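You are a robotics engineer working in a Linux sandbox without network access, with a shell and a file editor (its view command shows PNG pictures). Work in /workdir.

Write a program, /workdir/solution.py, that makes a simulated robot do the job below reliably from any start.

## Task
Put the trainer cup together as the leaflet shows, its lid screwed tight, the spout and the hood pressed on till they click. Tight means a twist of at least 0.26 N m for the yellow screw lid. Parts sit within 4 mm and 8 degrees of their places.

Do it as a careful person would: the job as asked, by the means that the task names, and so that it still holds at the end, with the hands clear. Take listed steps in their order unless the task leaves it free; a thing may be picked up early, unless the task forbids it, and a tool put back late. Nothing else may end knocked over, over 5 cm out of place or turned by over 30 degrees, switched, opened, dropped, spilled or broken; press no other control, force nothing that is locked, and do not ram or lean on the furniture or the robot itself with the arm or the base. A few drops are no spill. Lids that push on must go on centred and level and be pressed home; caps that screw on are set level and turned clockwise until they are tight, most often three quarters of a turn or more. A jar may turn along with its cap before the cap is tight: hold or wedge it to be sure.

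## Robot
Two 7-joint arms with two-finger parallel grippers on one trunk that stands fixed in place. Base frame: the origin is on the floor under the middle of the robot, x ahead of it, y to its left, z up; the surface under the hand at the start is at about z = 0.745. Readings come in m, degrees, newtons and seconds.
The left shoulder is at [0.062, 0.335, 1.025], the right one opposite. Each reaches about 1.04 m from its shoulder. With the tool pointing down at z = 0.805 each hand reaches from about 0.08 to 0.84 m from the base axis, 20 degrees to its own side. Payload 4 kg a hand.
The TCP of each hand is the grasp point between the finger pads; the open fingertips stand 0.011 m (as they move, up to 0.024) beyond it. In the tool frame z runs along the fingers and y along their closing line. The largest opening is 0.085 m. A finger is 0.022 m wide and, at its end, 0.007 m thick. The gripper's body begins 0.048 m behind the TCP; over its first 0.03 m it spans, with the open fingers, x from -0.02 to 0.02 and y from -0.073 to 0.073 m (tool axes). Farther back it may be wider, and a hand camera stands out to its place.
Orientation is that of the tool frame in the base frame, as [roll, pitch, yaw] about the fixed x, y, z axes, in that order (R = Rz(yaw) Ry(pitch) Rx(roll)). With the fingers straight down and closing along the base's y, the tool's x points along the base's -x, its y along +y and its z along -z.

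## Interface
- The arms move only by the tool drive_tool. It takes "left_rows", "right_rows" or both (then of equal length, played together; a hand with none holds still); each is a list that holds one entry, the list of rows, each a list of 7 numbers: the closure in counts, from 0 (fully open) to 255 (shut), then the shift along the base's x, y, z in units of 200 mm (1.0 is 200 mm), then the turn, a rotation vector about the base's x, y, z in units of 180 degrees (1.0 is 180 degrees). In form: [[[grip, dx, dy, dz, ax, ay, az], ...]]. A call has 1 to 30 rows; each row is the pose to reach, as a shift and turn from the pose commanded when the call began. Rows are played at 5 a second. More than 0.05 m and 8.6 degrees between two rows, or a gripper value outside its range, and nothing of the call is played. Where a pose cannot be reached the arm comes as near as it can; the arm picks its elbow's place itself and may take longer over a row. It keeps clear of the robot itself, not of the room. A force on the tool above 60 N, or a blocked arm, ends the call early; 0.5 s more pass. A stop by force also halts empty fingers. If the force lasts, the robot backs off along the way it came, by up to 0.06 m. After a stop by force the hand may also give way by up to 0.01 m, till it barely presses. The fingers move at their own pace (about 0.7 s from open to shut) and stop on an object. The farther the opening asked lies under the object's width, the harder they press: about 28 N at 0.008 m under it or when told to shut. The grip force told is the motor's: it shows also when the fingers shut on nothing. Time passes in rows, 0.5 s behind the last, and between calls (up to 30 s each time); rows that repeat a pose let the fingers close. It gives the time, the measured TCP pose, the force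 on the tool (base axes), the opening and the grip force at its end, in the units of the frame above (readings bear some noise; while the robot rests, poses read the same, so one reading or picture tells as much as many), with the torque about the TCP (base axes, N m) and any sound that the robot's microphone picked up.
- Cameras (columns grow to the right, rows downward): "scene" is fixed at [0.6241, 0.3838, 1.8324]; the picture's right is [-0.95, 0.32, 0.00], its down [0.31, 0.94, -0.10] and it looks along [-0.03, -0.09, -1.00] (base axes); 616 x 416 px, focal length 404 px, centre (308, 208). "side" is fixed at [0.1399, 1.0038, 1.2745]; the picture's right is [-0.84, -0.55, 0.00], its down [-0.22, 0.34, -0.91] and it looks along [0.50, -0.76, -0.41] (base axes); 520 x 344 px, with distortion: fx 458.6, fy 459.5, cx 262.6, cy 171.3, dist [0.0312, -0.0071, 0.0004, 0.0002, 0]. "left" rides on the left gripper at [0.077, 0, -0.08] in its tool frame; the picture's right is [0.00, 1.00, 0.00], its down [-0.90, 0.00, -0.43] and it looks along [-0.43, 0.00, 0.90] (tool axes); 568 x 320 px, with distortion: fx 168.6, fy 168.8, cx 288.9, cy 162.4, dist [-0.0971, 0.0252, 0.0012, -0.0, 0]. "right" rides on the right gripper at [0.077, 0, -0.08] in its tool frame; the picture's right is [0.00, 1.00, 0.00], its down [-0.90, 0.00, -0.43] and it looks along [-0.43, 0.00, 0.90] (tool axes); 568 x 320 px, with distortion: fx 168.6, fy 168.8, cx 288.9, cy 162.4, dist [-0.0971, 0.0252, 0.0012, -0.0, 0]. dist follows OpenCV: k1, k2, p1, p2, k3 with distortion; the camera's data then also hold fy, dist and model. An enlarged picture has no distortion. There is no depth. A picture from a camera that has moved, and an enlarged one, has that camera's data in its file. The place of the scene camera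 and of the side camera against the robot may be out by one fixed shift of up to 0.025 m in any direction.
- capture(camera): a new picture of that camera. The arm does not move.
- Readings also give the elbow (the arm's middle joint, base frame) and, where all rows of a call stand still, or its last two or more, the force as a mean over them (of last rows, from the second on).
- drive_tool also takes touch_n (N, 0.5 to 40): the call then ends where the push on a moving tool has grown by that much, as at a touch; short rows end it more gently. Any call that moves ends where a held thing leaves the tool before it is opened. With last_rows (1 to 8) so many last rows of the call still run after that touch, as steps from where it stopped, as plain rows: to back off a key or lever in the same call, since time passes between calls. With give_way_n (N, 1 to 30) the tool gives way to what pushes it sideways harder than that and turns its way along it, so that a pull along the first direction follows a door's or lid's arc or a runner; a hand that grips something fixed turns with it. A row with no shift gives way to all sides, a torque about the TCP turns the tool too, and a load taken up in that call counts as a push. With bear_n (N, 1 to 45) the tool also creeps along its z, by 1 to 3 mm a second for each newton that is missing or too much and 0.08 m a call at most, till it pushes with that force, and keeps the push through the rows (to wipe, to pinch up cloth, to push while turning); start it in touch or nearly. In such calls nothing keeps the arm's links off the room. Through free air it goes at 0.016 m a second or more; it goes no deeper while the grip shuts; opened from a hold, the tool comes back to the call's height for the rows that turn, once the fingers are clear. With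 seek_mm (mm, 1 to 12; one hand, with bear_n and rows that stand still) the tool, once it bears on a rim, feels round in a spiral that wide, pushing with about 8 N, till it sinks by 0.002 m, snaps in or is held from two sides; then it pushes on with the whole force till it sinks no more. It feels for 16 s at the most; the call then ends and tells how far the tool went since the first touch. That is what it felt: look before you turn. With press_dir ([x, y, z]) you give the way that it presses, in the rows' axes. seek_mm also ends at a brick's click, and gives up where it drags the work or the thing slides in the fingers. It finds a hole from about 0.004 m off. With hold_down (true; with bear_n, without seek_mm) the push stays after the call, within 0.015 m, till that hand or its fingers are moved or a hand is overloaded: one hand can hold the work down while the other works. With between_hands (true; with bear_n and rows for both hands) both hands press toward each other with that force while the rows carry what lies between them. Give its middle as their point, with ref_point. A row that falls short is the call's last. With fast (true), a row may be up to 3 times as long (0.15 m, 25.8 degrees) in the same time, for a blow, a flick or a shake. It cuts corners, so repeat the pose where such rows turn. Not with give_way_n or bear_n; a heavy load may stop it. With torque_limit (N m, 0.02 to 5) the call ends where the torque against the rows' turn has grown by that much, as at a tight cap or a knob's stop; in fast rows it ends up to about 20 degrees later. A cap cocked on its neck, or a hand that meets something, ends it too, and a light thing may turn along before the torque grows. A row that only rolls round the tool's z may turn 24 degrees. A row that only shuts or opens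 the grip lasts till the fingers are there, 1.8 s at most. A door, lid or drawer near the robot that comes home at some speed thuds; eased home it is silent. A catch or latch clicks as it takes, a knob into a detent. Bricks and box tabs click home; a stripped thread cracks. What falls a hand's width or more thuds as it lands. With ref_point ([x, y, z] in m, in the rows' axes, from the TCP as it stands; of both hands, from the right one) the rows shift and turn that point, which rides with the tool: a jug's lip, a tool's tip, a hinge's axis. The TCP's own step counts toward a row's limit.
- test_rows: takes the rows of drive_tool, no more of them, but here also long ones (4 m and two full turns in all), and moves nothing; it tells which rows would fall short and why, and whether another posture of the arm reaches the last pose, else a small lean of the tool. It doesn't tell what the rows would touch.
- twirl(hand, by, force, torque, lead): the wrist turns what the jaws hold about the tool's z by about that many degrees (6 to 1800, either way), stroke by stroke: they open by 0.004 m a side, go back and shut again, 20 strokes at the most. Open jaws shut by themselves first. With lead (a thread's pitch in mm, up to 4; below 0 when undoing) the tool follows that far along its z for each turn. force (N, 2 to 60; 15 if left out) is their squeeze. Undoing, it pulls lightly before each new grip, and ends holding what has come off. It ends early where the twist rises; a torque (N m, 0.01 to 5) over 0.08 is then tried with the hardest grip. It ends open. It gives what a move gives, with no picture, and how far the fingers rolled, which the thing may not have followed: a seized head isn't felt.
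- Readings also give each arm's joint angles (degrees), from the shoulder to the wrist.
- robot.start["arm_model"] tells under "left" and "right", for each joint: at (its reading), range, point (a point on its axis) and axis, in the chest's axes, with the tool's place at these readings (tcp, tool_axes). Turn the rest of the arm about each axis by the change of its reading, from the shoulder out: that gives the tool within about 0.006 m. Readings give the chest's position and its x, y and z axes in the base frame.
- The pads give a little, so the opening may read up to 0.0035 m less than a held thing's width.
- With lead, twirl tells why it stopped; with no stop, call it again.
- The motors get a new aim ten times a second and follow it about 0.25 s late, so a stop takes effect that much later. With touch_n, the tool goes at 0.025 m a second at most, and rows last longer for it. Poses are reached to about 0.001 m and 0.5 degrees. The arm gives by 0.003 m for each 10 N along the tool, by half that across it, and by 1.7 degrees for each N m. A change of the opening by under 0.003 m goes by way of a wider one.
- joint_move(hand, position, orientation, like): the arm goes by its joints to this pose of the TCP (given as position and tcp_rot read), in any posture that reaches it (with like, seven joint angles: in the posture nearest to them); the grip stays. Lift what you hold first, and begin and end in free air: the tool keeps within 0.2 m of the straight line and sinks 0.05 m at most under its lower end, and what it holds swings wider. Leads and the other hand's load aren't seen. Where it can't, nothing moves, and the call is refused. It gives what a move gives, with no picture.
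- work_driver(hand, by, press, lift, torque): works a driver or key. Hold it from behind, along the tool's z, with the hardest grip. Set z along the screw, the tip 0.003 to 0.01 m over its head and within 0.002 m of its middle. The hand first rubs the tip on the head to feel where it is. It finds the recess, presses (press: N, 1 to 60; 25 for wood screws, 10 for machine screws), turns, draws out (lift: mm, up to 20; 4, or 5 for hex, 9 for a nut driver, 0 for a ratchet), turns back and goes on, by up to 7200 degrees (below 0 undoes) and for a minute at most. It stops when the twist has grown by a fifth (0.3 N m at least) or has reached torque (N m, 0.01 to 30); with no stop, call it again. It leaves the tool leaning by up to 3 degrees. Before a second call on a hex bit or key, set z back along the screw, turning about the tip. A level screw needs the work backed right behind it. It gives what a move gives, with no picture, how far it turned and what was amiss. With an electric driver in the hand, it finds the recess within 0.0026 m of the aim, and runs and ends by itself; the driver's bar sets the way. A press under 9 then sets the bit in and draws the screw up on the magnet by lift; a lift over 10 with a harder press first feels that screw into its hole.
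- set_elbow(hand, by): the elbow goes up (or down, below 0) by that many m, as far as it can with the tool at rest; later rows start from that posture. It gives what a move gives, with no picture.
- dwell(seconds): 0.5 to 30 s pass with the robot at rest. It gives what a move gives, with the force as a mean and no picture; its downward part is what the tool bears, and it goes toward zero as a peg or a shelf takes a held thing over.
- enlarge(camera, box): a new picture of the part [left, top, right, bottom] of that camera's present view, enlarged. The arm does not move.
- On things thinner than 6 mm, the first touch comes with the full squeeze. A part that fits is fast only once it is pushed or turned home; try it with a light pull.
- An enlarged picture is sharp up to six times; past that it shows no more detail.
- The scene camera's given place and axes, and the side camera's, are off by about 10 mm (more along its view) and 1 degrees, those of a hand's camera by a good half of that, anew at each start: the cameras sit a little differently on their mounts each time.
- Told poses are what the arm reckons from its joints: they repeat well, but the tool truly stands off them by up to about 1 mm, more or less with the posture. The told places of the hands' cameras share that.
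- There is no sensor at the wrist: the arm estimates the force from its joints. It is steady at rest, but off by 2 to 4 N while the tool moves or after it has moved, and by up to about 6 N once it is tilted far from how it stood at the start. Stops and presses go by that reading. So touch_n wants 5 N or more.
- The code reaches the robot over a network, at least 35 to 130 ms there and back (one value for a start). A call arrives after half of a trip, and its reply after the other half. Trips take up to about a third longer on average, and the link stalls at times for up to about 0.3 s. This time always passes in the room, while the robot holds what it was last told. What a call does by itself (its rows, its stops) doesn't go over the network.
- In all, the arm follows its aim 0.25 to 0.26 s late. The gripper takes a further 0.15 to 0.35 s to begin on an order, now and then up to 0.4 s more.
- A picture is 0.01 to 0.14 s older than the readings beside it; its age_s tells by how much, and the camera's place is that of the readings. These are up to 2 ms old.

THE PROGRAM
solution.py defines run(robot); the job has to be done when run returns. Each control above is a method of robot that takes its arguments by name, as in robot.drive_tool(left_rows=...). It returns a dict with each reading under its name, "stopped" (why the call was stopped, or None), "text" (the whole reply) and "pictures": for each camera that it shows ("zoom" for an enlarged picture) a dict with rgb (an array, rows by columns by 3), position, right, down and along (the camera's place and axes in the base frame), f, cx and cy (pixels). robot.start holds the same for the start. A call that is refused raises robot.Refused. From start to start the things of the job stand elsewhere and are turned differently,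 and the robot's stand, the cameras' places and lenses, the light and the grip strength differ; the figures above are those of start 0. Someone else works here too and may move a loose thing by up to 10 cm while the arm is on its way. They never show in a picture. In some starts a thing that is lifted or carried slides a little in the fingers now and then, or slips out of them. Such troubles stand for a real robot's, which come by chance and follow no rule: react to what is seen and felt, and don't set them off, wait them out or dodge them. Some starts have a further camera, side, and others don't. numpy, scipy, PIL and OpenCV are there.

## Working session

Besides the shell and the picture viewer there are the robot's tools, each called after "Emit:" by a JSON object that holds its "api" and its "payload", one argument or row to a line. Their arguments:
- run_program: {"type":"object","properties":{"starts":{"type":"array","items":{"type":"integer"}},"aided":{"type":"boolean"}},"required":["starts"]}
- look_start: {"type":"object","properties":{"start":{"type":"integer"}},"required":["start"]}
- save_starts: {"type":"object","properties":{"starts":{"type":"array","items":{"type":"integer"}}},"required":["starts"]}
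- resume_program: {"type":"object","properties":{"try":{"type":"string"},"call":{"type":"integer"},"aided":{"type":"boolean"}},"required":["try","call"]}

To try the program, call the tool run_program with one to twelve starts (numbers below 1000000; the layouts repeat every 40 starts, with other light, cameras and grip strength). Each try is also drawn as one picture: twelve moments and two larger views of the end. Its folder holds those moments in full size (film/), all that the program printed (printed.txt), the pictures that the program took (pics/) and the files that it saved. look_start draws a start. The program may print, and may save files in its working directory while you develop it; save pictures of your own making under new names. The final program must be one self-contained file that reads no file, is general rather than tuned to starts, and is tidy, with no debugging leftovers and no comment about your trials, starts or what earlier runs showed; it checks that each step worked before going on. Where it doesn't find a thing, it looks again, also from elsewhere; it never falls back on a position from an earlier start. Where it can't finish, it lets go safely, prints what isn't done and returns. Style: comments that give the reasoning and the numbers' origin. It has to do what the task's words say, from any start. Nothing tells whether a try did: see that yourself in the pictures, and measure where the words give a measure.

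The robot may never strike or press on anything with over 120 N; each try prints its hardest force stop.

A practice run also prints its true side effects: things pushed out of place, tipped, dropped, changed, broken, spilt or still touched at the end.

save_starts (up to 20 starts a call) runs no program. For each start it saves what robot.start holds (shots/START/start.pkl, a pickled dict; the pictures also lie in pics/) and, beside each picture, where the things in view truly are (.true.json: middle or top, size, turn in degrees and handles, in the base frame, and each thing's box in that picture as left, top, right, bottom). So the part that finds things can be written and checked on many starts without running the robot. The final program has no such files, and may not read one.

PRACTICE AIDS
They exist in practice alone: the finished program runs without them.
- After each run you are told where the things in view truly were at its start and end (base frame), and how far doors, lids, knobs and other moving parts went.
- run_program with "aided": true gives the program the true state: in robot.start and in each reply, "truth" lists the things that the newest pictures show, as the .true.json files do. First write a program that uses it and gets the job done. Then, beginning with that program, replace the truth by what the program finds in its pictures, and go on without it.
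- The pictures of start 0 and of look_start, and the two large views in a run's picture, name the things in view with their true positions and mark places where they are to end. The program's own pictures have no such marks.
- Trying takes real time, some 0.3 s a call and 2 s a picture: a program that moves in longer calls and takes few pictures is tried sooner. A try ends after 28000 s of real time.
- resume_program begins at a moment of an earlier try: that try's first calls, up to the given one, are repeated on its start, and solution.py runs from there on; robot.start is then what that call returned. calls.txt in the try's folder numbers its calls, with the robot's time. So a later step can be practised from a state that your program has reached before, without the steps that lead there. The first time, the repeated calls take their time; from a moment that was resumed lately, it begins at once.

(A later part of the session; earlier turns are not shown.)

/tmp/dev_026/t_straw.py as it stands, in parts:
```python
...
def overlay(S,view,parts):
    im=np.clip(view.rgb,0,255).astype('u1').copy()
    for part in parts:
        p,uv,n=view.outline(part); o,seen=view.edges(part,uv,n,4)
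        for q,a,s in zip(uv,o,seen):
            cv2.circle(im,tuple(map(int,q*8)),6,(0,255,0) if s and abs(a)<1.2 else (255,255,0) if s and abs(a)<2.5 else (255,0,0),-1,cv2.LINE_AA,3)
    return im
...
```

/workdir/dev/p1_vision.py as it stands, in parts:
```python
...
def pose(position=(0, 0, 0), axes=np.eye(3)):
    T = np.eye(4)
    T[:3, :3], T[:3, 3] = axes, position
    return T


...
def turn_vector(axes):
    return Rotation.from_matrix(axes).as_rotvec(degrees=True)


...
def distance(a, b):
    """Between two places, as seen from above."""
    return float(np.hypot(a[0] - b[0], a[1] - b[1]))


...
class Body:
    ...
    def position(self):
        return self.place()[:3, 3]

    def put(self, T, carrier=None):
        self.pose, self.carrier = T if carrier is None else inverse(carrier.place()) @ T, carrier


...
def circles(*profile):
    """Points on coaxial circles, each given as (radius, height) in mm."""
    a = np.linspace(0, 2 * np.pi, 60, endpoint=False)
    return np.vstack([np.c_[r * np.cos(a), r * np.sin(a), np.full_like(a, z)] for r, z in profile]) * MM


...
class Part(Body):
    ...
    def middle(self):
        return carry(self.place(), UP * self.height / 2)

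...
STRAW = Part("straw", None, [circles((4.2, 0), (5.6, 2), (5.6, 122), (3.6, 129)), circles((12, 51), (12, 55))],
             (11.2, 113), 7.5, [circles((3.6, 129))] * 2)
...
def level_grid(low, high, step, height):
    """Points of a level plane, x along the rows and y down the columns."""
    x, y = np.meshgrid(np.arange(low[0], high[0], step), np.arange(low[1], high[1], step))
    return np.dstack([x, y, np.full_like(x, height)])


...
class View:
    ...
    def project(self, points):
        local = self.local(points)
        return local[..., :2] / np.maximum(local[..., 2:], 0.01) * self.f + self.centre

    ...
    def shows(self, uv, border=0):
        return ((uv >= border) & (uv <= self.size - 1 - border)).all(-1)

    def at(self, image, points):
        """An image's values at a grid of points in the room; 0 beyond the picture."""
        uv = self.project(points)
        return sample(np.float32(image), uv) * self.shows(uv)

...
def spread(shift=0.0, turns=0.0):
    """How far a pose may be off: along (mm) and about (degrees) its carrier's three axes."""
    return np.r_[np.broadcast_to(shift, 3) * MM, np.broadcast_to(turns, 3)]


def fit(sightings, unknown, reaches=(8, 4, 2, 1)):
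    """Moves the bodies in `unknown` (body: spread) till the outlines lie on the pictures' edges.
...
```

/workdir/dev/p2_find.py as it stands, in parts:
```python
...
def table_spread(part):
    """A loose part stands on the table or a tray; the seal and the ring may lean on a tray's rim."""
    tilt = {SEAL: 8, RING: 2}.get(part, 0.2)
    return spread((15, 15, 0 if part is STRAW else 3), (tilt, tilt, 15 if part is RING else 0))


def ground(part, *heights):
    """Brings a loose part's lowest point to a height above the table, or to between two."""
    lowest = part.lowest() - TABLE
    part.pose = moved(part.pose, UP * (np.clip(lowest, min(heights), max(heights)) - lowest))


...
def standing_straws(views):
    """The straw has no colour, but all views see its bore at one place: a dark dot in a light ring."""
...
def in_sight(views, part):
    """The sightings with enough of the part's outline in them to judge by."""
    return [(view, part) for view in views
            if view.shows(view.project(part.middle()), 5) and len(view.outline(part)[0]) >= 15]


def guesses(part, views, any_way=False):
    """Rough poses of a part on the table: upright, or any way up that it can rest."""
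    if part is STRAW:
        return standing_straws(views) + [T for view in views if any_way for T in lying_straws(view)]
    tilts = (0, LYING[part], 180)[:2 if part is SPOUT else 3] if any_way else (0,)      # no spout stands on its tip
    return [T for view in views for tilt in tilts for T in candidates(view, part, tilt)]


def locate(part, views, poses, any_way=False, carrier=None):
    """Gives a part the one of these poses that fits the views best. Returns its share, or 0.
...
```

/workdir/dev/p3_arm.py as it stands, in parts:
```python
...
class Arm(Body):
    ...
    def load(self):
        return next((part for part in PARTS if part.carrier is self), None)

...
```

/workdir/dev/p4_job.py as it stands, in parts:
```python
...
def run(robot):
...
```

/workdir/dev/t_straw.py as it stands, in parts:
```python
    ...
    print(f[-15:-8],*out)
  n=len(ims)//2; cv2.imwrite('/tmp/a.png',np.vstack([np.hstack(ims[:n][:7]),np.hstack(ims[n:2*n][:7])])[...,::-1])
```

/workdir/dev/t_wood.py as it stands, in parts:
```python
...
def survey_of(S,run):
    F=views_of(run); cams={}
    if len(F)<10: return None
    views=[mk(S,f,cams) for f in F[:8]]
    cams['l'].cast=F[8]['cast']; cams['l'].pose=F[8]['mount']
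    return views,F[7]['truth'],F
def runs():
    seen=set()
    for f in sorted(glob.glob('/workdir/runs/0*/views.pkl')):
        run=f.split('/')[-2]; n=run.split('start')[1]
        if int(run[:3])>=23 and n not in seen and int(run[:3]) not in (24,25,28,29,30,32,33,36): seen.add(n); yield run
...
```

```bash
cd /workdir && cat dev/t_wood.py dev/t_find.py; head -c 5000 runs/045_start161/trace.txt
```

```text
import sys; sys.path.insert(0,'/workdir/dev')
from t_shape import *
import os
def survey_of(S,run):
    F=views_of(run); cams={}
    if len(F)<10: return None
    views=[mk(S,f,cams) for f in F[:8]]
    cams['l'].cast=F[8]['cast']; cams['l'].pose=F[8]['mount']
    return views,F[7]['truth'],F
def runs():
    seen=set()
    for f in sorted(glob.glob('/workdir/runs/0*/views.pkl')):
        run=f.split('/')[-2]; n=run.split('start')[1]
        if int(run[:3])>=23 and n not in seen and int(run[:3]) not in (24,25,28,29,30,32,33,36): seen.add(n); yield run
if __name__=='__main__':
  S=load('p1_vision.py','p2_find.py','p3_arm.py','p4_job.py'); D={}
  for run in runs():
    r=survey_of(S,run)
    if not r: continue
    views,tr,F=r; out=run[4:]+' cast%s'%views[0].camera.cast
    if 'cream tray' not in tr or 'white tray' not in tr: print(run,'no truth'); continue
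    tx=min(tr['cream tray']['centre'][0],tr['white tray']['centre'][0])
    D[run]={}
    for name,grid in [('strip',S.level_grid((tx-.33,.0),(tx-.2,.35),.004,.745))]+[(n,S.level_grid(np.array(tr[n]['centre'][:2])-.06,np.array(tr[n]['centre'][:2])+.06,.004,.749)) for n in ('cream tray','white tray')]:
        c=[]
        for v in views:
            uv=v.project(grid); ok=v.shows(uv); ch=S.sample(cv2.blur(v.chroma(),(3,3)),uv); rgb=S.sample(v.rgb,uv)
            ok&=rgb.max(-1)>50
            c.append(np.c_[ch[ok],rgb[ok]])
        c=np.vstack(c); D[run][name]=c
        out+=' | %s %s'%(name[:5],np.percentile(c[:,:2],[5,50] if name=='strip' else [50],axis=0).ravel())
    print(out)
  pickle.dump(D,open('/tmp/wood.pkl','wb'))
import sys,glob,pickle,time; sys.path.insert(0,'/workdir/dev')
import numpy as np
from tools import sheet
import types
def load(*files):
    S=types.ModuleType('S'); exec(''.join(open('/workdir/dev/'+f).read() for f in files),S.__dict__); return S
N={'cup':'blue trainer cup','handle ring':'orange handle ring','fruit basket':'green fruit basket','straw':'white inner straw','seal ring':'pink seal ring','screw lid':'yellow screw lid','spout':'teal spout','hood':'purple hood'}
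np.set_printoptions(precision=2,suppress=True,linewidth=200)
if __name__=='__main__':
  for f in sorted(glob.glob('/workdir/runs/008_start*/log.pkl')):
    S=load('p1_vision.py','p2_find.py'); L=pickle.load(open(f,'rb')); t0=time.time()
    cam=S.Camera(); views=[S.View(e['zoom'],cam,[S.circles((5,0),(5,5))]) for e in L if e['tag'].startswith('survey')]; cam.balance(views)
    tr=L[0]['truth']
    ok=[p for p in S.PARTS if p is not S.STRAW and S.locate(p,views)]
    for p in ok: p.pose[2,3]=S.TABLE+.002
    sights=[s for p in ok for s in S.in_sight(views,p)]
    sh=S.fit(sights,{cam:S.spread(5,.5),**{p:S.table_spread(p) for p in ok}})
    t1=time.time(); S.locate(S.STRAW,views)
    out=[]
    for p in S.PARTS:
        t=tr.get(N[p.name])
        if t is None: out.append('?'); continue
        out.append('%s'%((p.middle()-t['centre'])*1000).round().astype(int) if p.known else 'MISSING '+p.name)
    print(f[-15:-8],'%.1f %.1f'%(t1-t0,time.time()-t1),cam.pose[:3,3]*1000,S.turn_vector(cam.pose[:3,:3]),' '.join(out).replace('  ',' '),'minshare %.2f'%min(sh))
   0.0 #0    > explore
   5.8 #1     . joint r 0  [ 320.2 -350.2 1000.3] o85.2 g0 F [-0.6  0.9 -0.3] q [  5  -4   9 119   0  64  34] el [  4. -34. 144.]  
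  13.6 #2     . joint l 0  [ 479.9  399.4 1039.9] o85.2 g0 F [-0.5  0.5  0.6] q [-10  17   0  88   0  75   0]   
  16.1 #3     . drive l 9  [ 583.6  519.3 1044. ] o85.2 g0 F [0.8 0.1 0.4] q [-16  29   7  69  -2  75  -9]   
  19.0 #6     . drive l 10  [ 575.   321.3 1044.7] o85.2 g0 F [-0.1 -0.3  1.2] q [-1 23 -3 78  2 71 -2]   
  21.9 #9     . drive l 10  [ 584.1  133.7 1044.1] o85.2 g0 F [0.2 0.1 1.3] q [ 13  30 -12  68   5  75   6]   
  25.5 #12    . drive l 13  [ 460.6  125.1 1044.4] o85.2 g0 F [0.8 0.1 1. ] q [  2  20 -29  85   3  73  61]   
  25.5 #14    locate cup 0.71 [499.  178.3 745.1] lean 0 err[-0.9  1.2  0.1] tilt 0.1/0 yaw 0.0/129.0 
  25.5 #14    locate handle ring 0.85 [448.9 524.7 746.9] lean 2 err[-0.8 -0.7  0. ] tilt 2.0/2 yaw 131.7/132.0 
  25.5 #14    locate fruit basket 0.76 [431.  313.6 745. ] lean 0 err[-0.  -0.4 -0.5] tilt 0.1/0 
  25.5 #14    locate seal ring 0.69 [429.7   1.3 748.6] lean 14 err[-1.7  1.2  1.5] tilt 13.8/10 
  25.5 #14    locate screw lid 0.75 [ 552.5 -115.2  745. ] lean 0 err[-0.5  0.8  0. ] tilt 0.0/0 
  25.5 #14    locate spout 0.93 [416.9 151.1 745. ] lean 0 err[-0.1  1.1  0. ] tilt 0.0/0 
  25.5 #14    locate hood 0.90 [605.7 -27.9 748.9] lean 0 err[-0.3  2.1 -0.1] tilt 0.1/0 
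  25.5 #14    FIT 1 cu0.68 cu0.88 cu0.74 cu0.73 cu0.93 cu0.95 ri0.80 ri0.79 ri0.87 ri0.86 ba0.80 ba0.58 ba0.87 ba0.85 ba0.89 ri0.65 ri0.53 ri0.65 ri0.84 ri0.86 ri0.88 li0.57 li0.66 li0.85 li0.83 sp1.00 sp1.00 sp0.80 ho0.80 ho0.89 ho0.82 ho0.89 ho1.00 ho1.00
  25.5 #14         cam [ 0.8 -1.3 -8.1] [ 0.5 -2.1  3.4]
  25.5 #14          cup [500.3 176.9 745.1] lean 0.1 err[ 0.4 -0.2  0.1] tilt 0.1/0 yaw 0.0/129.0 
  25.5 #14          handle ring [452.  527.5 751.3] lean 2.3 err[2.  2.  4.4] tilt 2.3/2 yaw 131.7/132.0 
  25.5 #14          fruit basket [432.  314.9 745.2] lean 0.1 err[ 1.   0.8 -0.3] tilt 0.1/0 
  25.5 #14          seal ring [429.3  -1.9 748.5] lean 16.1 err[-2.4 -2.3  1.3] tilt 16.1/10 
  25.5 #14          screw lid [ 552.6 -120.9  745.6] lean 0.1 err[-0.4 -4.9  0.6] tilt 0.1/0 
  25.5 #14          spout [415.8 151.1 741.8] lean 0.1 err[-1.2  1.  -3.2] tilt 0.1/0 
  25.5 #14          hood [607.1 -33.3 750.1] lean 0.1 err[ 1.1 -3.3  1.1] tilt 0.1/0 
  25.5 #14    locate straw 0.00 [0. 0. 0.] lean 0 err[-579.  -424.  -748.5] tilt 0.0/0 
  25.5 #14    > search straw
  25.5 #14     > park_right
  37.1 #15     . drive l 22  [ 652.2  654.6 1044.1] o85.2 g0 F [-0.2  0.7  0.1] q [-25  51  11  28  -7  94 -14]   
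  40.8 #18     . drive l 13  [ 419.6  435.9 1044.5] o85.2 g0 F [-0.5 -0.6  1.2] q [  6   9  20  98   5  72 -79]   
  45.1 #21     . drive l 17  [ 655.   321.6 1044.5] o85.2 g0 F [0.6 1.  0. ] q [ 0 35 -1 59  1 78 -1]   
  48.8 #24     . drive l 14  [ 631.4  -25.6 1044.3] o85.2 g0 F [ 0.5 -0.1  1.3] q [29 50 -9 30  6 93  6]   
  52.2 #27     . drive l 12  [ 400.2   15.4 1044.2] o85.2 g0 F [0.2 0.  0.2] q [ 21  20 -25  85   3  71  45]   
  52.2 #29     locate straw 0.58 [704.6 148.  756.7] lean 90 err[ 125.5 -340.5  -55.9] tilt 89.7/0 [0.579, 0.424, 0.813]
  52.2 #29     > examine straw [704.5  83.5 757.1]
  72.6 #30      . drive l 17  [612.1 -93.  974.3] o85.2 g0 F [ 1.4 -1.2  0.3] q [ 40  56   2  30   3  87 -39]   
  75.4 #32      . drive l 10  [655.3  84.5 974.8] o85.2 g0 F [-0.8 -0.1  0.8] q [ 24  44   1  54   3  75 -24]   
  78.4 #34      . drive l 11  [655.3 304.7 974.2] o85.2 g0 F [-1.5 -0.5  0.8] q [ 2 36  0 69  0 67 -3]   
  81.4 #36      . drive l 11  [569.8 114.9 974.2] o85.2 g0 F [ 0.1 -0.8 -0.1] q [ 24  31   0  78   4  64 -26]   
  81.4 #37      locate straw 0.00 [704.6 148.  756.7] lean 90 err[ 125.5 -340.5  -55.9] tilt 89.7/0 [0.579, 0.424, 0.813]
  81.4 #37     locate straw 0.58 [409.2  -0.9 757.8] lean 90 err[-135.2 -370.4  -55.1] tilt 90.0/0 [0.579, 0.424, 0.813]
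  81.4 #37     > examine straw [443.8  53.6 757.9]
  93.9 #38      . drive l 12  [ 438.9 -128.8  974.3] o85.2 g0 F [1.  0.7 0. ] q [ 54  39   0  64   7  72 -56]   
  96.9 #40      . drive l 11  [559.   55.3 974.5] o85.2 g0 F [0.8 0.  0.9] q [ 31  34   0  74   5  66 -33]   
 100.1 #42      . drive l 12  [439.  274.8 974.3] o85.2 g0 F [-0.5 -1.5  0.2] q [ 11  10   2 111   1  52 -10]   
 103.1 #44      . drive l 11  [308.9  84.3 974.4] o85.2 g0 F [0.5 0.8 0.6] q [ 38   8 -13 114  10  55 -56]   
 103.1 #45      locate straw 0.00 [409.2  -0.9 757.8] lean 90 err[-135.2 -370.4  -55.1] tilt 90.0/0 [0.579, 0.424, 0.813]
 114.1 #46     . drive l 20  [ 583.5  518.7 1044.5] o85.2 g0 F [ 0.4 -0.3  0. ] q [-12  29  12  69  -5  75  -6]   
 117.0 #49     . drive l 10  [ 574.8  321.3 1044.1] o85.2 g0 F [-0.3 -0.1  0.4] q [ 3 23  3 78 -1 71  0]   
 119.9 #52     . drive l 10  [ 584.4  133.4 1044.1] o85.2 g0 F [-0.2 -0.6  0.7] q [16 30 -7 68  2 75  8]   
 123.4 #55     . drive l 13  [ 460.3  125.3 1043.9] o85.2 g0 F [0.6 0.2 1.9] q [  6  19 -23  86   0  73  62]   
 123.
```

```bash
cd /workdir && cat > dev/t_straw2.py <<'EOF'
import sys; sys.path.insert(0,'/workdir/dev')
from t_wood import *
from t_straw import overlay
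def setup(run):
    S=load('p1_vision.py','p2_find.py','p3_arm.py','p4_job.py')
    r=survey_of(S,run)
    if not r: return None
    views,tr,F=r
    for p in S.PARTS:
        if p is not S.STRAW:
            p.pose=F[8]['parts'][p.name]; p.known=True
    return S,views,tr,F
if __name__=='__main__':
    S,views,tr,F=setup(sys.argv[1])
    t=tr['white inner straw']; p=S.STRAW
    print(t)
    G=S.standing_straws(views)
    for T in G:
        p.put(T); s=S.in_sight(views,p); 
        sh=S.fit(s,{p:S.table_spread(p)},(4,2,1)) if s else []
        print(T[:3,3]*1000,p.position()*1000,np.round(sh,2),[views.index(v) for v,_ in s])
    p.put(S.pose(np.array(t['centre'])-(0,0,.0645))); s=S.in_sight(views,p)
    print('truth',S.fit(s,{p:S.table_spread(p)},(4,2,1)),p.position()*1000,[views.index(v) for v,_ in s])
    ims=[]
    for v in views:
        uv=v.project(p.middle()).astype(int)
        if not v.shows(uv): continue
        row=[]
        for im in (np.clip(v.rgb,0,255).astype('u1'),overlay(S,v,[p])):
            im=cv2.copyMakeBorder(im,100,100,100,100,0)
            row.append(cv2.resize(im[uv[1]+40:uv[1]+160,uv[0]+50:uv[0]+150],None,fx=2.5,fy=2.5))
        ims.append(np.vstack(row))
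    cv2.imwrite('/tmp/a.png',np.hstack(ims)[...,::-1])
EOF
python3 dev/t_straw2.py 045_start161; grep -n "locate straw\|FIT.* st\|cam \[" runs/045_start161/trace.txt | head -40
```

```text
{'name': 'white inner straw', 'centre': [0.579, 0.424, 0.813], 'size': [0.024, 0.024, 0.129], 'yaw': 77.0, 'tilt': 0, 'foot_top_z': [0.749, 0.878], 'n': 14}
[782.5 181.5 749. ] [780.2  181.84 749.  ] [0.14 0.25 0.69 0.42 0.48 0.21] [0, 2, 4, 5, 6, 7]
[812.5 241.5 749. ] [813.77 241.83 749.  ] [0.28 0.26 0.25 0.29 0.37 0.09] [0, 2, 4, 5, 6, 7]
[ 331. -255.  749.] [ 327.47 -263.04  749.  ] [0.   0.25] [2, 4]
[782.5 288.  749. ] [782.07 283.62 749.  ] [0.14 0.13 0.57 0.4  0.32 0.26] [0, 1, 2, 4, 5, 6]
[799.  412.5 749. ] [799.43 412.1  749.  ] [0.57 0.48 0.22 0.1 ] [0, 1, 2, 4]
truth [np.float64(0.6888888888888889), np.float64(0.5882352941176471), np.float64(0.6190476190476191), np.float64(0.5102040816326531), np.float64(0.5925925925925926), np.float64(0.5483870967741935)] [582.21 425.33 748.5 ] [0, 1, 2, 3, 4, 5]
16:  25.5 #14         cam [ 0.8 -1.3 -8.1] [ 0.5 -2.1  3.4]
24:  25.5 #14    locate straw 0.00 [0. 0. 0.] lean 0 err[-579.  -424.  -748.5] tilt 0.0/0 
32:  52.2 #29     locate straw 0.58 [704.6 148.  756.7] lean 90 err[ 125.5 -340.5  -55.9] tilt 89.7/0 [0.579, 0.424, 0.813]
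38:  81.4 #37      locate straw 0.00 [704.6 148.  756.7] lean 90 err[ 125.5 -340.5  -55.9] tilt 89.7/0 [0.579, 0.424, 0.813]
39:  81.4 #37     locate straw 0.58 [409.2  -0.9 757.8] lean 90 err[-135.2 -370.4  -55.1] tilt 90.0/0 [0.579, 0.424, 0.813]
45: 103.1 #45      locate straw 0.00 [409.2  -0.9 757.8] lean 90 err[-135.2 -370.4  -55.1] tilt 90.0/0 [0.579, 0.424, 0.813]
50: 123.4 #57     locate straw 0.67 [583.3 426.2 749.1] lean 1 err[3.4 1.4 0.6] tilt 1.1/0 [0.579, 0.424, 0.813]
56: 148.9 #65      locate straw 0.00 [583.3 426.2 749.1] lean 1 err[3.4 1.4 0.6] tilt 1.1/0 [0.579, 0.424, 0.813]
57: 148.9 #65     locate straw 0.00 [583.3 426.2 749.1] lean 1 err[3.4 1.4 0.6] tilt 1.1/0 [0.579, 0.424, 0.813]
81: 174.1 #82         cam [ 1.  -1.4 -7.9] [-0.2 -2.7  3.1]
125: 208.2 #98         cam [-1.6 -1.6 -2.4] [-0.3 -0.   1.4]
136: 220.4 #101        cam [-3.  -4.1  6.7] [ 0.7  2.  -4.3]
182: 249.6 #120         cam [-2.  -1.9 -1.8] [ 0.4 -0.8  2.1]
183: 249.6 #120         cam [-3.  -4.1  6.6] [ 0.6  2.  -4.8]
188: 251.6 #123         cam [-1.9 -1.7 -2.2] [-0.1  0.   2.1]
189: 251.6 #123         cam [-3.  -4.3  6.4] [ 1.8  1.7 -3.8]
203: 259.1 #130         cam [-1.5 -1.4 -2.6] [ 1.2 -0.   0.8]
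204: 259.1 #130         cam [-3.  -4.1  6.8] [ 1.   2.5 -4.1]
234: 273.5 #141         cam [-1.7 -1.6 -2.1] [ 0.2 -0.9  2. ]
235: 273.5 #141         cam [-2.9 -4.3  6.9] [ 1.3  2.  -5. ]
240: 275.4 #144         cam [-1.6 -1.6 -2.1] [ 0.2 -1.1  2.1]
241: 275.4 #144         cam [-2.9 -4.2  6.8] [ 1.1  2.1 -5.8]
251: 283.9 #150         cam [-1.5 -1.7 -2. ] [ 0.7 -0.6 -0.5]
252: 283.9 #150         cam [-3.  -4.2  6.7] [ 1.3  2.6 -2.9]
262: 303.8 #158     locate straw 0.00 [0. 0. 0.] lean 0 err[-579.  -424.  -748.5] tilt 0.0/0 [0.579, 0.424, 0.813]
263: 303.8 #158     locate straw 0.00 [0. 0. 0.] lean 0 err[-579.  -424.  -748.5] tilt 0.0/0 [0.579, 0.424, 0.813]
269: 322.1 #166      locate straw 0.00 [0. 0. 0.] lean 0 err[-579.  -424.  -748.5] tilt 0.0/0 [0.579, 0.424, 0.813]
275: 343.1 #181     locate straw 0.79 [579.7 425.3 749. ] lean 1 err[0.9 1.9 0.5] tilt 0.6/0 [0.579, 0.424, 0.813]
281: 369.4 #189      locate straw 0.63 [579.9 425.2 749. ] lean 0 err[0.7 1.3 0.5] tilt 0.2/0 [0.579, 0.424, 0.813]
295: 381.6 #195    FIT 22 st0.75
302: 385.4 #198     FIT 23 st0.72
312: 408.4 #206    FIT 24 st0.76 st0.99 cu0.90 0.1s
315: 408.4 #206         cam [-1.9 -1.7 -2. ] [-0.5 -0.3  2. ]
316: 408.4 #206         cam [-3.  -4.2  6.6] [ 1.8  2.6 -5.1]
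318: 410.4 #209    FIT 25 st0.86 st0.96 cu0.90 0.1s
321: 410.4 #209         cam [-1.8 -1.7 -2. ] [-0.6 -0.4  1.8]
322: 410.4 #209         cam [-2.9 -4.3  6.6] [ 1.8  2.5 -4.7]
329: 420.9 #215    FIT 26 st0.84 st0.76 cu0.73 0.2s
332: 420.9 #215         cam [-1.6 -1.4 -2.4] [ 0.9 -1.   2.6]
333: 420.9 #215         cam [-2.8 -4.2  6.7] [ 1.6  2.2 -6.1]
```

View /tmp/a.png

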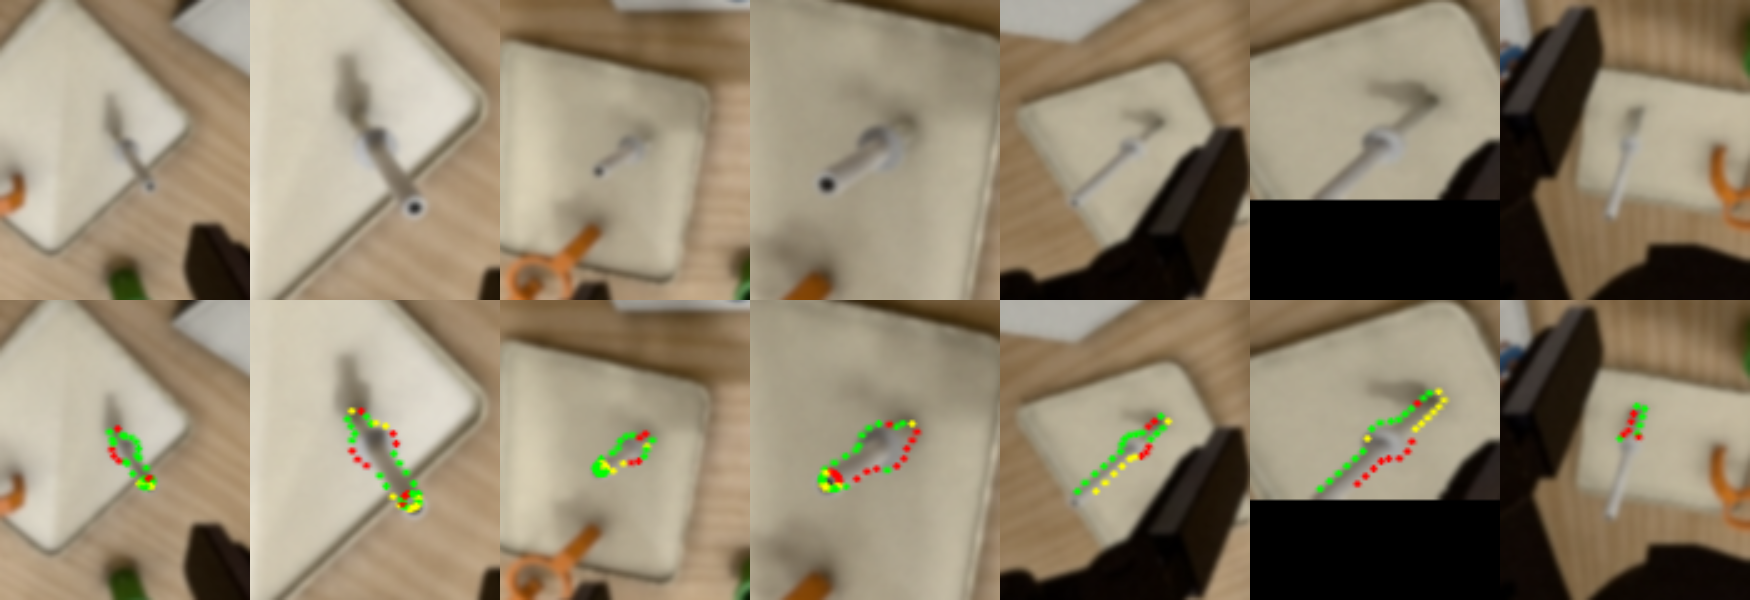

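```bash
cd /workdir && for r in runs/04[0-5]_*; do echo -n "$(basename $r) "; python3 - "$r" <<'EOF'
import sys,re
L=open(sys.argv[1]+'/trace.txt').read().split('\n')
cams=[l.split('cam')[1] for l in L if '  cam [' in l]
st=[l.split('locate straw')[1][:60] for l in L if 'locate straw' in l]
print(cams[0] if cams else None,'|',cams[1] if len(cams)>1 else None,'|',st[0] if st else None)
EOF
done
```

```text
040_start122  [-5.5 -0.1 -8.3] [ 9.3 -0.6  3.5] |  [-7.6  0.2 -3.6] [8.8 1.6 3.3] |  0.58 [659.9 500.6 749. ] lean 0 err[3.7 0.6 0.5] tilt 0.2/0
040_start123  [-2.6 -3.6 -9.1] [6.2 0.6 0.9] |  [-2.6 -4.3 -6.2] [5.6 0.6 0.7] |  0.72 [604.4 402.  749. ] lean 0 err[1.2 0.9 0.5] tilt 0.3/0
040_start124  [ 0.3 -6.8  0.4] [-1.3 -0.2  0.7] |  [-0.3 -6.4  3.1] [-0.9  0.5  0.7] |  0.00 [0. 0. 0.] lean 0 err[-742.  -446.  -748.5] tilt 0.0/0
040_start125  [ 3.1  2.6 14.7] [ 4.4 -4.7  3.6] |  [ 2.4  2.2 16.4] [ 3.5 -3.7  4.2] |  0.76 [563.7 583.4 749. ] lean 0 err[0.5 0.3 0.5] tilt 0.3/0
040_start126  [ 2.2  4.6 -8.6] [0.8 2.5 2.9] |  [ 2.3  6.4 -5.3] [2.6 2.5 3.1] |  0.66 [688.3 494.8 749. ] lean 0 err[3.3 1.9 0.5] tilt 0.1/0
040_start127  [ 3.9 -0.6 -5.5] [-1.3  1.3 -0.4] |  [ 3.6  0.2 -3.7] [-0.7  1.8  0.1] |  0.68 [687.2 396.4 749. ] lean 0 err[1.3 0.3 0.5] tilt 0.1/0
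041_start128  [ 1.4  2.1 -8.1] [-5.8  6.2 -1.8] |  [ 1.9  3.3 -5.7] [-4.9  6.  -0.8] |  0.71 [691.7 490.9 749. ] lean 0 err[1.7 2.9 0.5] tilt 0.0/0
041_start129  [-2.8  0.2 -8.7] [ 2.9  1.4 -3.5] | None |  0.61 [710.6 400.  749. ] lean 0 err[ 4.5 -0.1  0.5] tilt 0.
041_start130  [ 5.1 -0.5  2.4] [-2.3  9.1  4. ] |  [5.3 0.9 7. ] [-1.   9.2  4.3] |  0.69 [647.1 531.2 749. ] lean 0 err[1.9 1.  0.5] tilt 0.2/0
041_start131  [-0.8  1.   3.2] [-4.4 -2.4 -0.6] |  [-1.3  1.5  5.7] [-4.  -1.9 -0.5] |  0.68 [644.7 531.4 749. ] lean 0 err[2.5 0.  0.5] tilt 0.4/0
041_start132  [ 1.   0.9 -2.3] [3.1 0.6 0. ] |  [ 1.2  1.4 -0.6] [ 3.9  0.3 -0. ] |  0.64 [718.6 546.8 749. ] lean 0 err[ 2.6 -0.1  0.5] tilt 0.
041_start133  [-1.5 -0.1 -6.5] [ 6.7 -2.1 -1.4] |  [-1.2 -2.8 -3.2] [ 3.6 -2.6 -1.1] |  0.69 [605.3 435.1 749. ] lean 0 err[1.  1.  0.5] tilt 0.3/0
041_start134  [11.8 -3.8  5.5] [-0.5  3.5  3.3] |  [11.9 -2.   8.1] [1.8 3.5 3.7] |  0.66 [707.1 474.  749. ] lean 0 err[3.  1.  0.5] tilt 0.1/0
041_start135  [-2.  -1.6  3.7] [ 0.6  3.4 -3.4] |  [-1.2 -0.8  6.5] [ 1.2  2.6 -2.9] |  0.78 [658.3 550.6 749. ] lean 0 err[2.1 0.8 0.5] tilt 0.2/0
042_start129 043_start136  [-4.   2.1  1.3] [ 4.2  7.7 -2.6] |  [-2.4  0.2  2.8] [ 1.7  6.  -1.2] |  0.68 [606.  400.6 749. ] lean 0 err[-0.2  0.7  0.5] tilt 0.
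043_start137  [-5.8 -1.9  1. ] [ 5.  -5.1 -3.2] |  [-5.4 -3.9  4.7] [ 2.4 -5.7 -2.8] |  0.62 [607.6 400.9 749. ] lean 0 err[1.1 0.9 0.5] tilt 0.4/0
043_start138  [  3.    3.4 -22.7] [ 3.8 -1.3  2.1] |  [  2.3   2.4 -17.2] [ 2.8 -0.4  2.4] |  0.55 [632.  439.3 749. ] lean 0 err[1.9 3.4 0.5] tilt 0.1/0
044_start139  [-0.5 -3.4 -3.7] [-0.2 -1.4 -3.5] |  [-1.  -1.1  0.1] [ 2.5 -0.9 -3.5] |  0.65 [681.7 432.5 749. ] lean 0 err[2.7 2.4 0.5] tilt 0.1/0
044_start140  [-2.3 -3.8 -0.7] [-0.2 -2.8 -1.9] |  [-2.1 -2.4  1.7] [ 1.  -2.9 -1.6] |  0.67 [598.4 572.5 749. ] lean 0 err[2.3 1.7 0.5] tilt 0.2/0
044_start141  [ 1.8 -3.2 -8.4] [ 0.6 -6.2 -2.9] |  [ 0.5 -1.6 -5.2] [ 1.8 -4.7 -2.7] |  0.64 [708.5 451.8 749. ] lean 0 err[2.6 1.7 0.5] tilt 0.1/0
044_start142  [-0.8  3.5 -5.3] [-3.9  0.1  1.8] |  [-1.8  4.9 -3.3] [-2.5  1.3  1.9] |  0.71 [715.2 409.8 749. ] lean 0 err[3.3 0.7 0.5] tilt 0.1/0
044_start143  [-1.2 -0.1 -5.2] [ 6.6 -0.9 -0.8] |  [-1.8 -1.8 -3.7] [ 4.  -0.4 -0.7] |  0.71 [612.2 452.5 749. ] lean 0 err[1.  1.5 0.5] tilt 0.2/0
044_start144  [-4.2 -0.7  7.7] [ 7.7 -2.  -6.4] |  [-2.2 -1.  10.1] [ 7.5 -4.3 -5.5] |  0.68 [604.8 533.  749. ] lean 0 err[0.5 2.9 0.5] tilt 0.3/0
044_start145  [-0.5 -5.9  6.4] [-4.8 -7.9 -7.5] |  [-1.7 -5.5  8.6] [-4.3 -6.3 -7.7] |  0.65 [692.6 399.3 749. ] lean 0 err[ 2.5 -0.6  0.5] tilt 0.
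044_start146  [ 1.5 -2.4 -9.4] [4.4 5.2 1.5] |  [ 0.4 -3.8 -6.8] [3.1 6.2 1. ] |  0.63 [633.1 403.3 749. ] lean 0 err[0.9 1.3 0.5] tilt 0.2/0
044_start147  [1.2 0.1 3.2] [-0.1  2.7  3.7] |  [0.7 2.6 6.6] [2.6 3.5 4.1] |  0.60 [737.  466.3 749. ] lean 0 err[4.1 1.4 0.5] tilt 0.1/0
044_start148  [-11.6  -4.7   6.9] [ 4.3  0.2 -1.1] |  [-7.2 -2.3 10.3] [ 6.8 -4.5  1.5] |  0.75 [544.2 537.1 749. ] lean 0 err[-2.   3.   0.5] tilt 0.
044_start149  [-6.6  5.1 -6.2] [ 5.2  1.2 -0.4] |  [-6.8  4.7 -3.6] [ 4.   1.4 -0.7] |  0.56 [657.2 550.2 749. ] lean 0 err[1.  0.2 0.5] tilt 0.2/0
044_start150  [-3.7  2.6 -4.1] [-2.6  4.6 -1.3] |  [-4.1  3.5 -2.5] [-1.6  5.1 -1.4] |  0.71 [654.6 565.6 749. ] lean 0 err[0.5 0.5 0.5] tilt 0.1/0
045_start151  [-2.4  1.4  3.9] [3.5 0.1 0.8] |  [-3.4  1.9  8.8] [4.2 1.3 0.5] |  0.66 [695.2 384.4 749. ] lean 0 err[3.3 0.5 0.5] tilt 0.1/0
045_start152  [ 2.7 -0.6  3.4] [14.5 -3.4 -0.9] |  [ 2.6 -1.5  5.7] [12.3 -3.3 -0.6] |  0.69 [607.  451.9 749. ] lean 0 err[0.7 2.  0.5] tilt 0.3/0
045_start153  [-1.5 -2.6 -9.2] [-2.9 -6.6 -3.1] |  [-4.6 -1.9 -5.7] [-2.6 -2.9 -2.8] |  0.59 [686.3 516.9 749. ] lean 0 err[3.2 1.9 0.5] tilt 0.1/0
045_start154  [  6.4  -3.2 -16.6] [ 2.1  0.1 -1. ] |  [  5.5  -2.6 -14.3] [ 1.9  0.9 -1.4] |  0.68 [707.7 401.1 749. ] lean 0 err[1.7 1.1 0.5] tilt 0.0/0
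045_start155  [ 3.7  2.5 -8.8] [-1.8  3.8 -0.2] |  [ 4.4  3.7 -4. ] [-0.9  3.5  0.8] |  0.67 [607.4 454.8 749. ] lean 0 err[1.4 4.7 0.5] tilt 0.1/0
045_start156  [ -8.6   1.2 -13.9] [ 6.2 -6.8 -1.7] |  [ -9.7   1.7 -11.7] [ 6.9 -5.7 -1.7] |  0.65 [660.4 513.8 749. ] lean 0 err[1.3 1.5 0.5] tilt 0.3/0
045_start157  [1.6 0.7 2.9] [-9.2 -1.6 -0.2] |  [-0.1  0.4  8.5] [-9.7  0.5 -0.6] |  0.74 [609.7 550.6 749. ] lean 0 err[3.3 0.5 0.5] tilt 0.4/0
045_start158  [-0.7 -0.7  9.7] [-1.5 -1.7 -0.3] |  [-1.2  1.5 13. ] [ 0.5 -0.8  0.2] |  0.67 [754.4 476.7 749. ] lean 0 err[2.5 1.5 0.5] tilt 0.2/0
045_start159  [ 2.7 -4.1 -5.5] [-1.7  0.8  6.4] |  [ 2.1 -3.6 -0.4] [-1.2  1.8  6.7] |  0.71 [588.1 545.3 749. ] lean 0 err[3.7 1.1 0.5] tilt 0.4/0
045_start160  [ 6.5 -2.6 -1.9] [-1.   4.3  2. ] |  [ 6.6 -1.4  1.5] [-0.6  4.5  2.6] |  0.60 [704.5 462.8 749. ] lean 0 err[3.5 2.7 0.5] tilt 0.1/0
045_start161  [ 0.8 -1.3 -8.1] [ 0.5 -2.1  3.4] |  [ 1.  -1.4 -7.9] [-0.2 -2.7  3.1] |  0.00 [0. 0. 0.] lean 0 err[-579.  -424.  -748.5] tilt 0.0/0
045_start162  [2.4 2.3 1.6] [1.8 2.2 2.5] |  [-0.8  2.5  6.6] [1.4 5.5 2. ] |  0.54 [659.8 501.8 749. ] lean 0 err[3.6 1.9 0.5] tilt 0.1/0Traceback (most recent call last):
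  File "<stdin>", line 2, in <module>
FileNotFoundError: [Errno 2] No such file or directory: 'runs/042_start129/trace.txt'
```

```bash
cd /workdir && nproc && cat > dev/t_cal.py <<'EOF'
import sys; sys.path.insert(0,'/workdir/dev')
from t_wood import *
import re
from multiprocessing import Pool
def second(run):
    L=open('/workdir/runs/%s/trace.txt'%run).read().split('\n')
    i=[k for k,l in enumerate(L) if '> place_cup' in l][0]
    c=[l.split('cam')[1] for l in L[i:] if '  cam [' in l][0]
    return np.array(re.findall(r'-?\d+\.?\d*',c),float)
def one(run):
    try:
        S=load('p1_vision.py','p2_find.py','p3_arm.py','p4_job.py')
        views,tr,F=survey_of(S,run); ref=second(run)
    except Exception as e: return None
    cam=views[0].camera; cam.pose=np.eye(4)
    found=[p for p in S.PARTS if p is not S.STRAW and S.locate(p,views,S.guesses(p,views))]
    P0={p:p.pose for p in found}; out={}
    def cal(name,vs,parts=found,reaches=(8,4,2,1),z=None):
        cam.pose=np.eye(4)
        for p in found: p.pose=P0[p]; S.ground(p,0 if p is S.CUP else S.TRAY/2)
        sights=[s for p in parts for s in S.in_sight(vs,p)]
        unknown={p:S.spread((15,15,.3)) if p is S.CUP else S.table_spread(p) for p in parts}
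        if z:
            for p in parts: unknown[p][2]=min(unknown[p][2],z*1e-3)
        S.fit(sights,{cam:S.spread(5,.5),**unknown},reaches)
        out[name]=np.r_[cam.pose[:3,3]*1000,S.turn_vector(cam.pose[:3,:3])*10]-ref
    cal('all',views); cal('zoom',views[1::2]); cal('wide',views[::2]); cal('z1',views,z=1)
    cal('short',views,reaches=(4,2,1,1)); cal('nocup',views,[p for p in found if p is not S.CUP])
    cal('noring',views,[p for p in found if p not in (S.RING,S.SEAL)])
    return run,out
if __name__=='__main__':
    R=[r for r in runs() if int(r[:3])>=40]
    with Pool(4) as P: res=[r for r in P.map(one,R) if r]
    for k in res[0][1]:
        A=np.array([o[k] for _,o in res]); print(k,'mean',A.mean(0),'sd',A.std(0),'161',[o[k] for r,o in res if '161' in r])
EOF
time OMP_NUM_THREADS=1 python3 dev/t_cal.py
```

```text
2
all mean [ 0.32 -0.38 -3.24 -0.15 -0.41 -0.23] sd [1.37 1.28 1.23 1.5  1.48 0.71] 161 [array([ 2.4 ,  0.32, -5.69,  0.76, -2.07,  2.04])]
zoom mean [ 0.09 -0.08 -2.52  0.14 -0.04 -0.3 ] sd [1.34 1.54 1.15 1.98 1.39 0.81] 161 [array([ 1.9 ,  1.09, -4.77,  1.79, -1.45,  1.33])]
wide mean [ 0.16 -0.54 -4.68  0.13 -0.59 -0.46] sd [1.35 1.43 1.76 1.5  1.59 1.01] 161 [array([ 1.38,  0.28, -6.5 ,  0.29, -1.27,  1.63])]
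z1 mean [ 0.04 -0.38 -3.03 -0.34 -0.04 -0.17] sd [1.22 1.35 1.08 1.68 1.34 0.63] 161 [array([ 1.77, -0.85, -5.22, -1.34, -1.52,  1.39])]
short mean [ 0.35 -0.41 -3.24 -0.19 -0.45 -0.21] sd [1.37 1.26 1.23 1.47 1.48 0.71] 161 [array([ 2.45,  0.17, -5.66,  0.54, -2.14,  2.04])]
nocup mean [ 0.7  -0.97 -2.68 -1.45 -0.79  0.17] sd [1.3  1.22 1.35 1.4  1.27 0.86] 161 [array([ 3.23,  0.1 , -5.44, -0.29, -2.79,  2.81])]
noring mean [ 0.25 -0.42 -3.25 -0.14 -0.33 -0.18] sd [1.46 1.47 1.21 1.81 1.62 0.82] 161 [array([ 2.35, -1.32, -5.47, -2.  , -2.16,  2.05])]
real	1m50.380s
user	3m32.805s
sys	0m4.682s
```

```bash
cd /workdir && cat > dev/t_straw3.py <<'EOF'
import sys; sys.path.insert(0,'/workdir/dev')
from t_straw2 import *
from multiprocessing import Pool
def cands(S,views,lifts,n=5):
    MM=S.MM; best=0
    for lift in lifts:
        grid = S.level_grid((0.25, -0.3), (0.95, 0.9), 1.5 * MM, S.TABLE + S.TRAY + S.STRAW.height+lift*MM)
        dots, seen = [], []
        for view in views:
            light = np.log(view.rgb.min(-1) + 8)
            ring = np.min([view.at(light, grid + step) for step in S.circles((4.8, 0))[::8]], 0)
            dots.append(cv2.dilate(np.clip(ring - view.at(light, grid), 0, 0.5), np.ones((5, 5))))
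            seen.append(view.shows(view.project(grid), 8))
        score = (np.sqrt(dots) * seen).sum(0) / np.maximum(np.sum(seen, 0), min(2, len(views)))
        best=np.maximum(best,cv2.blur(score,(5,5)))
    score,found=best,[]
    for _ in range(n):
        row, column = np.unravel_index(score.argmax(), score.shape)
        found.append((S.pose([*grid[row, column, :2], S.TABLE + S.TRAY]),score.max()))
        cv2.circle(score, (int(column), int(row)), 8, 0, -1)
    return found
def one(run):
    try: S,views,tr,F=setup(run); t=tr['white inner straw']
    except Exception as e: return None
    p=S.STRAW; out=run[4:]
    for lifts in ((0,),(-6,0,6)):
        C=cands(S,views,lifts,8)
        for z in (0,4):
            good,bad,rank,err=0,0,-1,0
            for i,(T,sc) in enumerate(C):
                p.put(T); s=S.in_sight(views,p)
                if len(s)<3: continue
                sh=np.mean(S.fit(s,{p:S.spread((15,15,z),(.2,.2,0))},(4,2,1)))
                if S.distance(p.position(),t['centre'])<.008:
                    if sh>good: good=sh; err=p.position()[2]*1000-748.5
                    if rank<0: rank=i
                else: bad=max(bad,sh)
            out+=' | r%2d %.2f %.2f'%(rank,good,bad)+(' z%4.1f'%err if z else '')
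    return out
if __name__=='__main__':
    R=[r for r in runs() if int(r[:3])>=int(sys.argv[1])]
    with Pool(2) as P:
        for r in P.imap(one,R):
            if r: print(r,flush=True)
EOF
time OMP_NUM_THREADS=1 python3 dev/t_straw3.py 40
```

```text
start128 | r 0 0.71 0.31 | r 0 0.83 0.32 z 2.6 | r 1 0.71 0.41 | r 1 0.83 0.43 z 2.6
start129 | r 0 0.61 0.26 | r 0 0.72 0.27 z 2.8 | r 0 0.62 0.32 | r 0 0.69 0.29 z 2.4
start130 | r 0 0.69 0.39 | r 0 0.77 0.43 z 3.9 | r 0 0.69 0.42 | r 0 0.69 0.44 z 2.9
start131 | r 0 0.68 0.44 | r 0 0.75 0.46 z 3.5 | r 1 0.68 0.46 | r 1 0.75 0.49 z 3.5
start132 | r 0 0.64 0.52 | r 0 0.72 0.51 z 2.7 | r 1 0.62 0.43 | r 1 0.60 0.42 z 0.5
start133 | r 1 0.69 0.43 | r 1 0.75 0.44 z 2.8 | r 2 0.67 0.39 | r 2 0.75 0.44 z 2.9
start134 | r 0 0.66 0.41 | r 0 0.70 0.52 z 2.2 | r 1 0.66 0.39 | r 1 0.70 0.48 z 2.2
start135 | r 0 0.78 0.50 | r 0 0.80 0.47 z 1.6 | r 0 0.78 0.41 | r 0 0.80 0.39 z 1.6
start136 | r 0 0.68 0.44 | r 0 0.79 0.44 z 2.3 | r 1 0.68 0.42 | r 1 0.79 0.44 z 2.3
start137 | r 1 0.62 0.42 | r 1 0.76 0.41 z 4.3 | r 1 0.62 0.42 | r 1 0.76 0.42 z 4.3
start138 | r 2 0.55 0.36 | r 2 0.64 0.40 z 4.0 | r 2 0.59 0.37 | r 2 0.67 0.42 z 4.7
start139 | r 0 0.65 0.36 | r 0 0.69 0.39 z 1.3 | r 1 0.65 0.42 | r 1 0.69 0.42 z 1.3
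start140 | r 0 0.67 0.49 | r 0 0.72 0.53 z 2.3 | r 0 0.67 0.43 | r 0 0.72 0.52 z 2.3
start141 | r 0 0.64 0.53 | r 0 0.71 0.57 z 2.3 | r 1 0.64 0.50 | r 1 0.71 0.54 z 2.3
start142 | r 0 0.71 0.36 | r 0 0.79 0.35 z 1.5 | r 1 0.71 0.35 | r 1 0.79 0.39 z 1.5
start143 | r 0 0.71 0.49 | r 0 0.78 0.50 z 2.4 | r 1 0.71 0.41 | r 1 0.78 0.42 z 2.4
start144 | r 0 0.68 0.46 | r 0 0.77 0.46 z 2.7 | r 1 0.68 0.39 | r 1 0.77 0.45 z 2.7
start145 | r 0 0.65 0.34 | r 0 0.80 0.35 z 3.1 | r 0 0.64 0.38 | r 0 0.79 0.43 z 2.9
start146 | r 0 0.63 0.39 | r 0 0.78 0.39 z 6.6 | r 2 0.63 0.37 | r 2 0.76 0.46 z 6.2
start147 | r 0 0.60 0.40 | r 0 0.61 0.37 z 1.6 | r 0 0.60 0.40 | r 0 0.61 0.38 z 1.6
start148 | r 0 0.75 0.44 | r 0 0.75 0.45 z 2.5 | r 0 0.74 0.36 | r 0 0.75 0.48 z 2.5
start149 | r 1 0.56 0.46 | r 1 0.72 0.44 z 4.1 | r 1 0.55 0.46 | r 1 0.70 0.44 z 4.0
start150 | r 0 0.71 0.44 | r 0 0.81 0.48 z 3.5 | r 1 0.71 0.41 | r 1 0.81 0.47 z 3.5
start151 | r 0 0.66 0.35 | r 0 0.65 0.36 z 3.2 | r 0 0.63 0.34 | r 0 0.64 0.33 z 3.1
start152 | r 1 0.69 0.43 | r 1 0.70 0.43 z 2.9 | r 3 0.69 0.43 | r 3 0.69 0.43 z 2.8
start153 | r 0 0.59 0.42 | r 0 0.69 0.40 z 2.5 | r 1 0.59 0.41 | r 1 0.68 0.43 z 2.5
start154 | r 0 0.68 0.36 | r 0 0.82 0.34 z 2.9 | r 1 0.67 0.40 | r 1 0.82 0.43 z 2.9
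start155 | r 1 0.67 0.44 | r 1 0.72 0.48 z 3.7 | r 1 0.65 0.46 | r 1 0.72 0.51 z 3.7
start156 | r 0 0.65 0.47 | r 0 0.74 0.50 z 4.3 | r 2 0.64 0.46 | r 2 0.73 0.51 z 3.8
start157 | r 0 0.74 0.44 | r 0 0.82 0.39 z 5.3 | r 0 0.74 0.44 | r 0 0.81 0.47 z 5.3
start158 | r 0 0.67 0.35 | r 0 0.71 0.34 z 2.4 | r 0 0.66 0.31 | r 0 0.71 0.32 z 2.4
start159 | r 0 0.71 0.42 | r 0 0.82 0.46 z 4.3 | r 1 0.72 0.39 | r 1 0.82 0.43 z 4.3
start160 | r 0 0.60 0.24 | r 0 0.62 0.26 z 1.9 | r 2 0.62 0.31 | r 2 0.64 0.36 z 2.0
start161 | r 5 0.62 0.36 | r 5 0.68 0.39 z 4.7 | r 3 0.63 0.37 | r 3 0.68 0.39 z 4.7
start162 | r 0 0.54 0.43 | r 0 0.69 0.42 z 4.6 | r 1 0.57 0.43 | r 1 0.69 0.42 z 4.6
real	3m42.076s
user	5m12.188s
sys	0m10.661s
```

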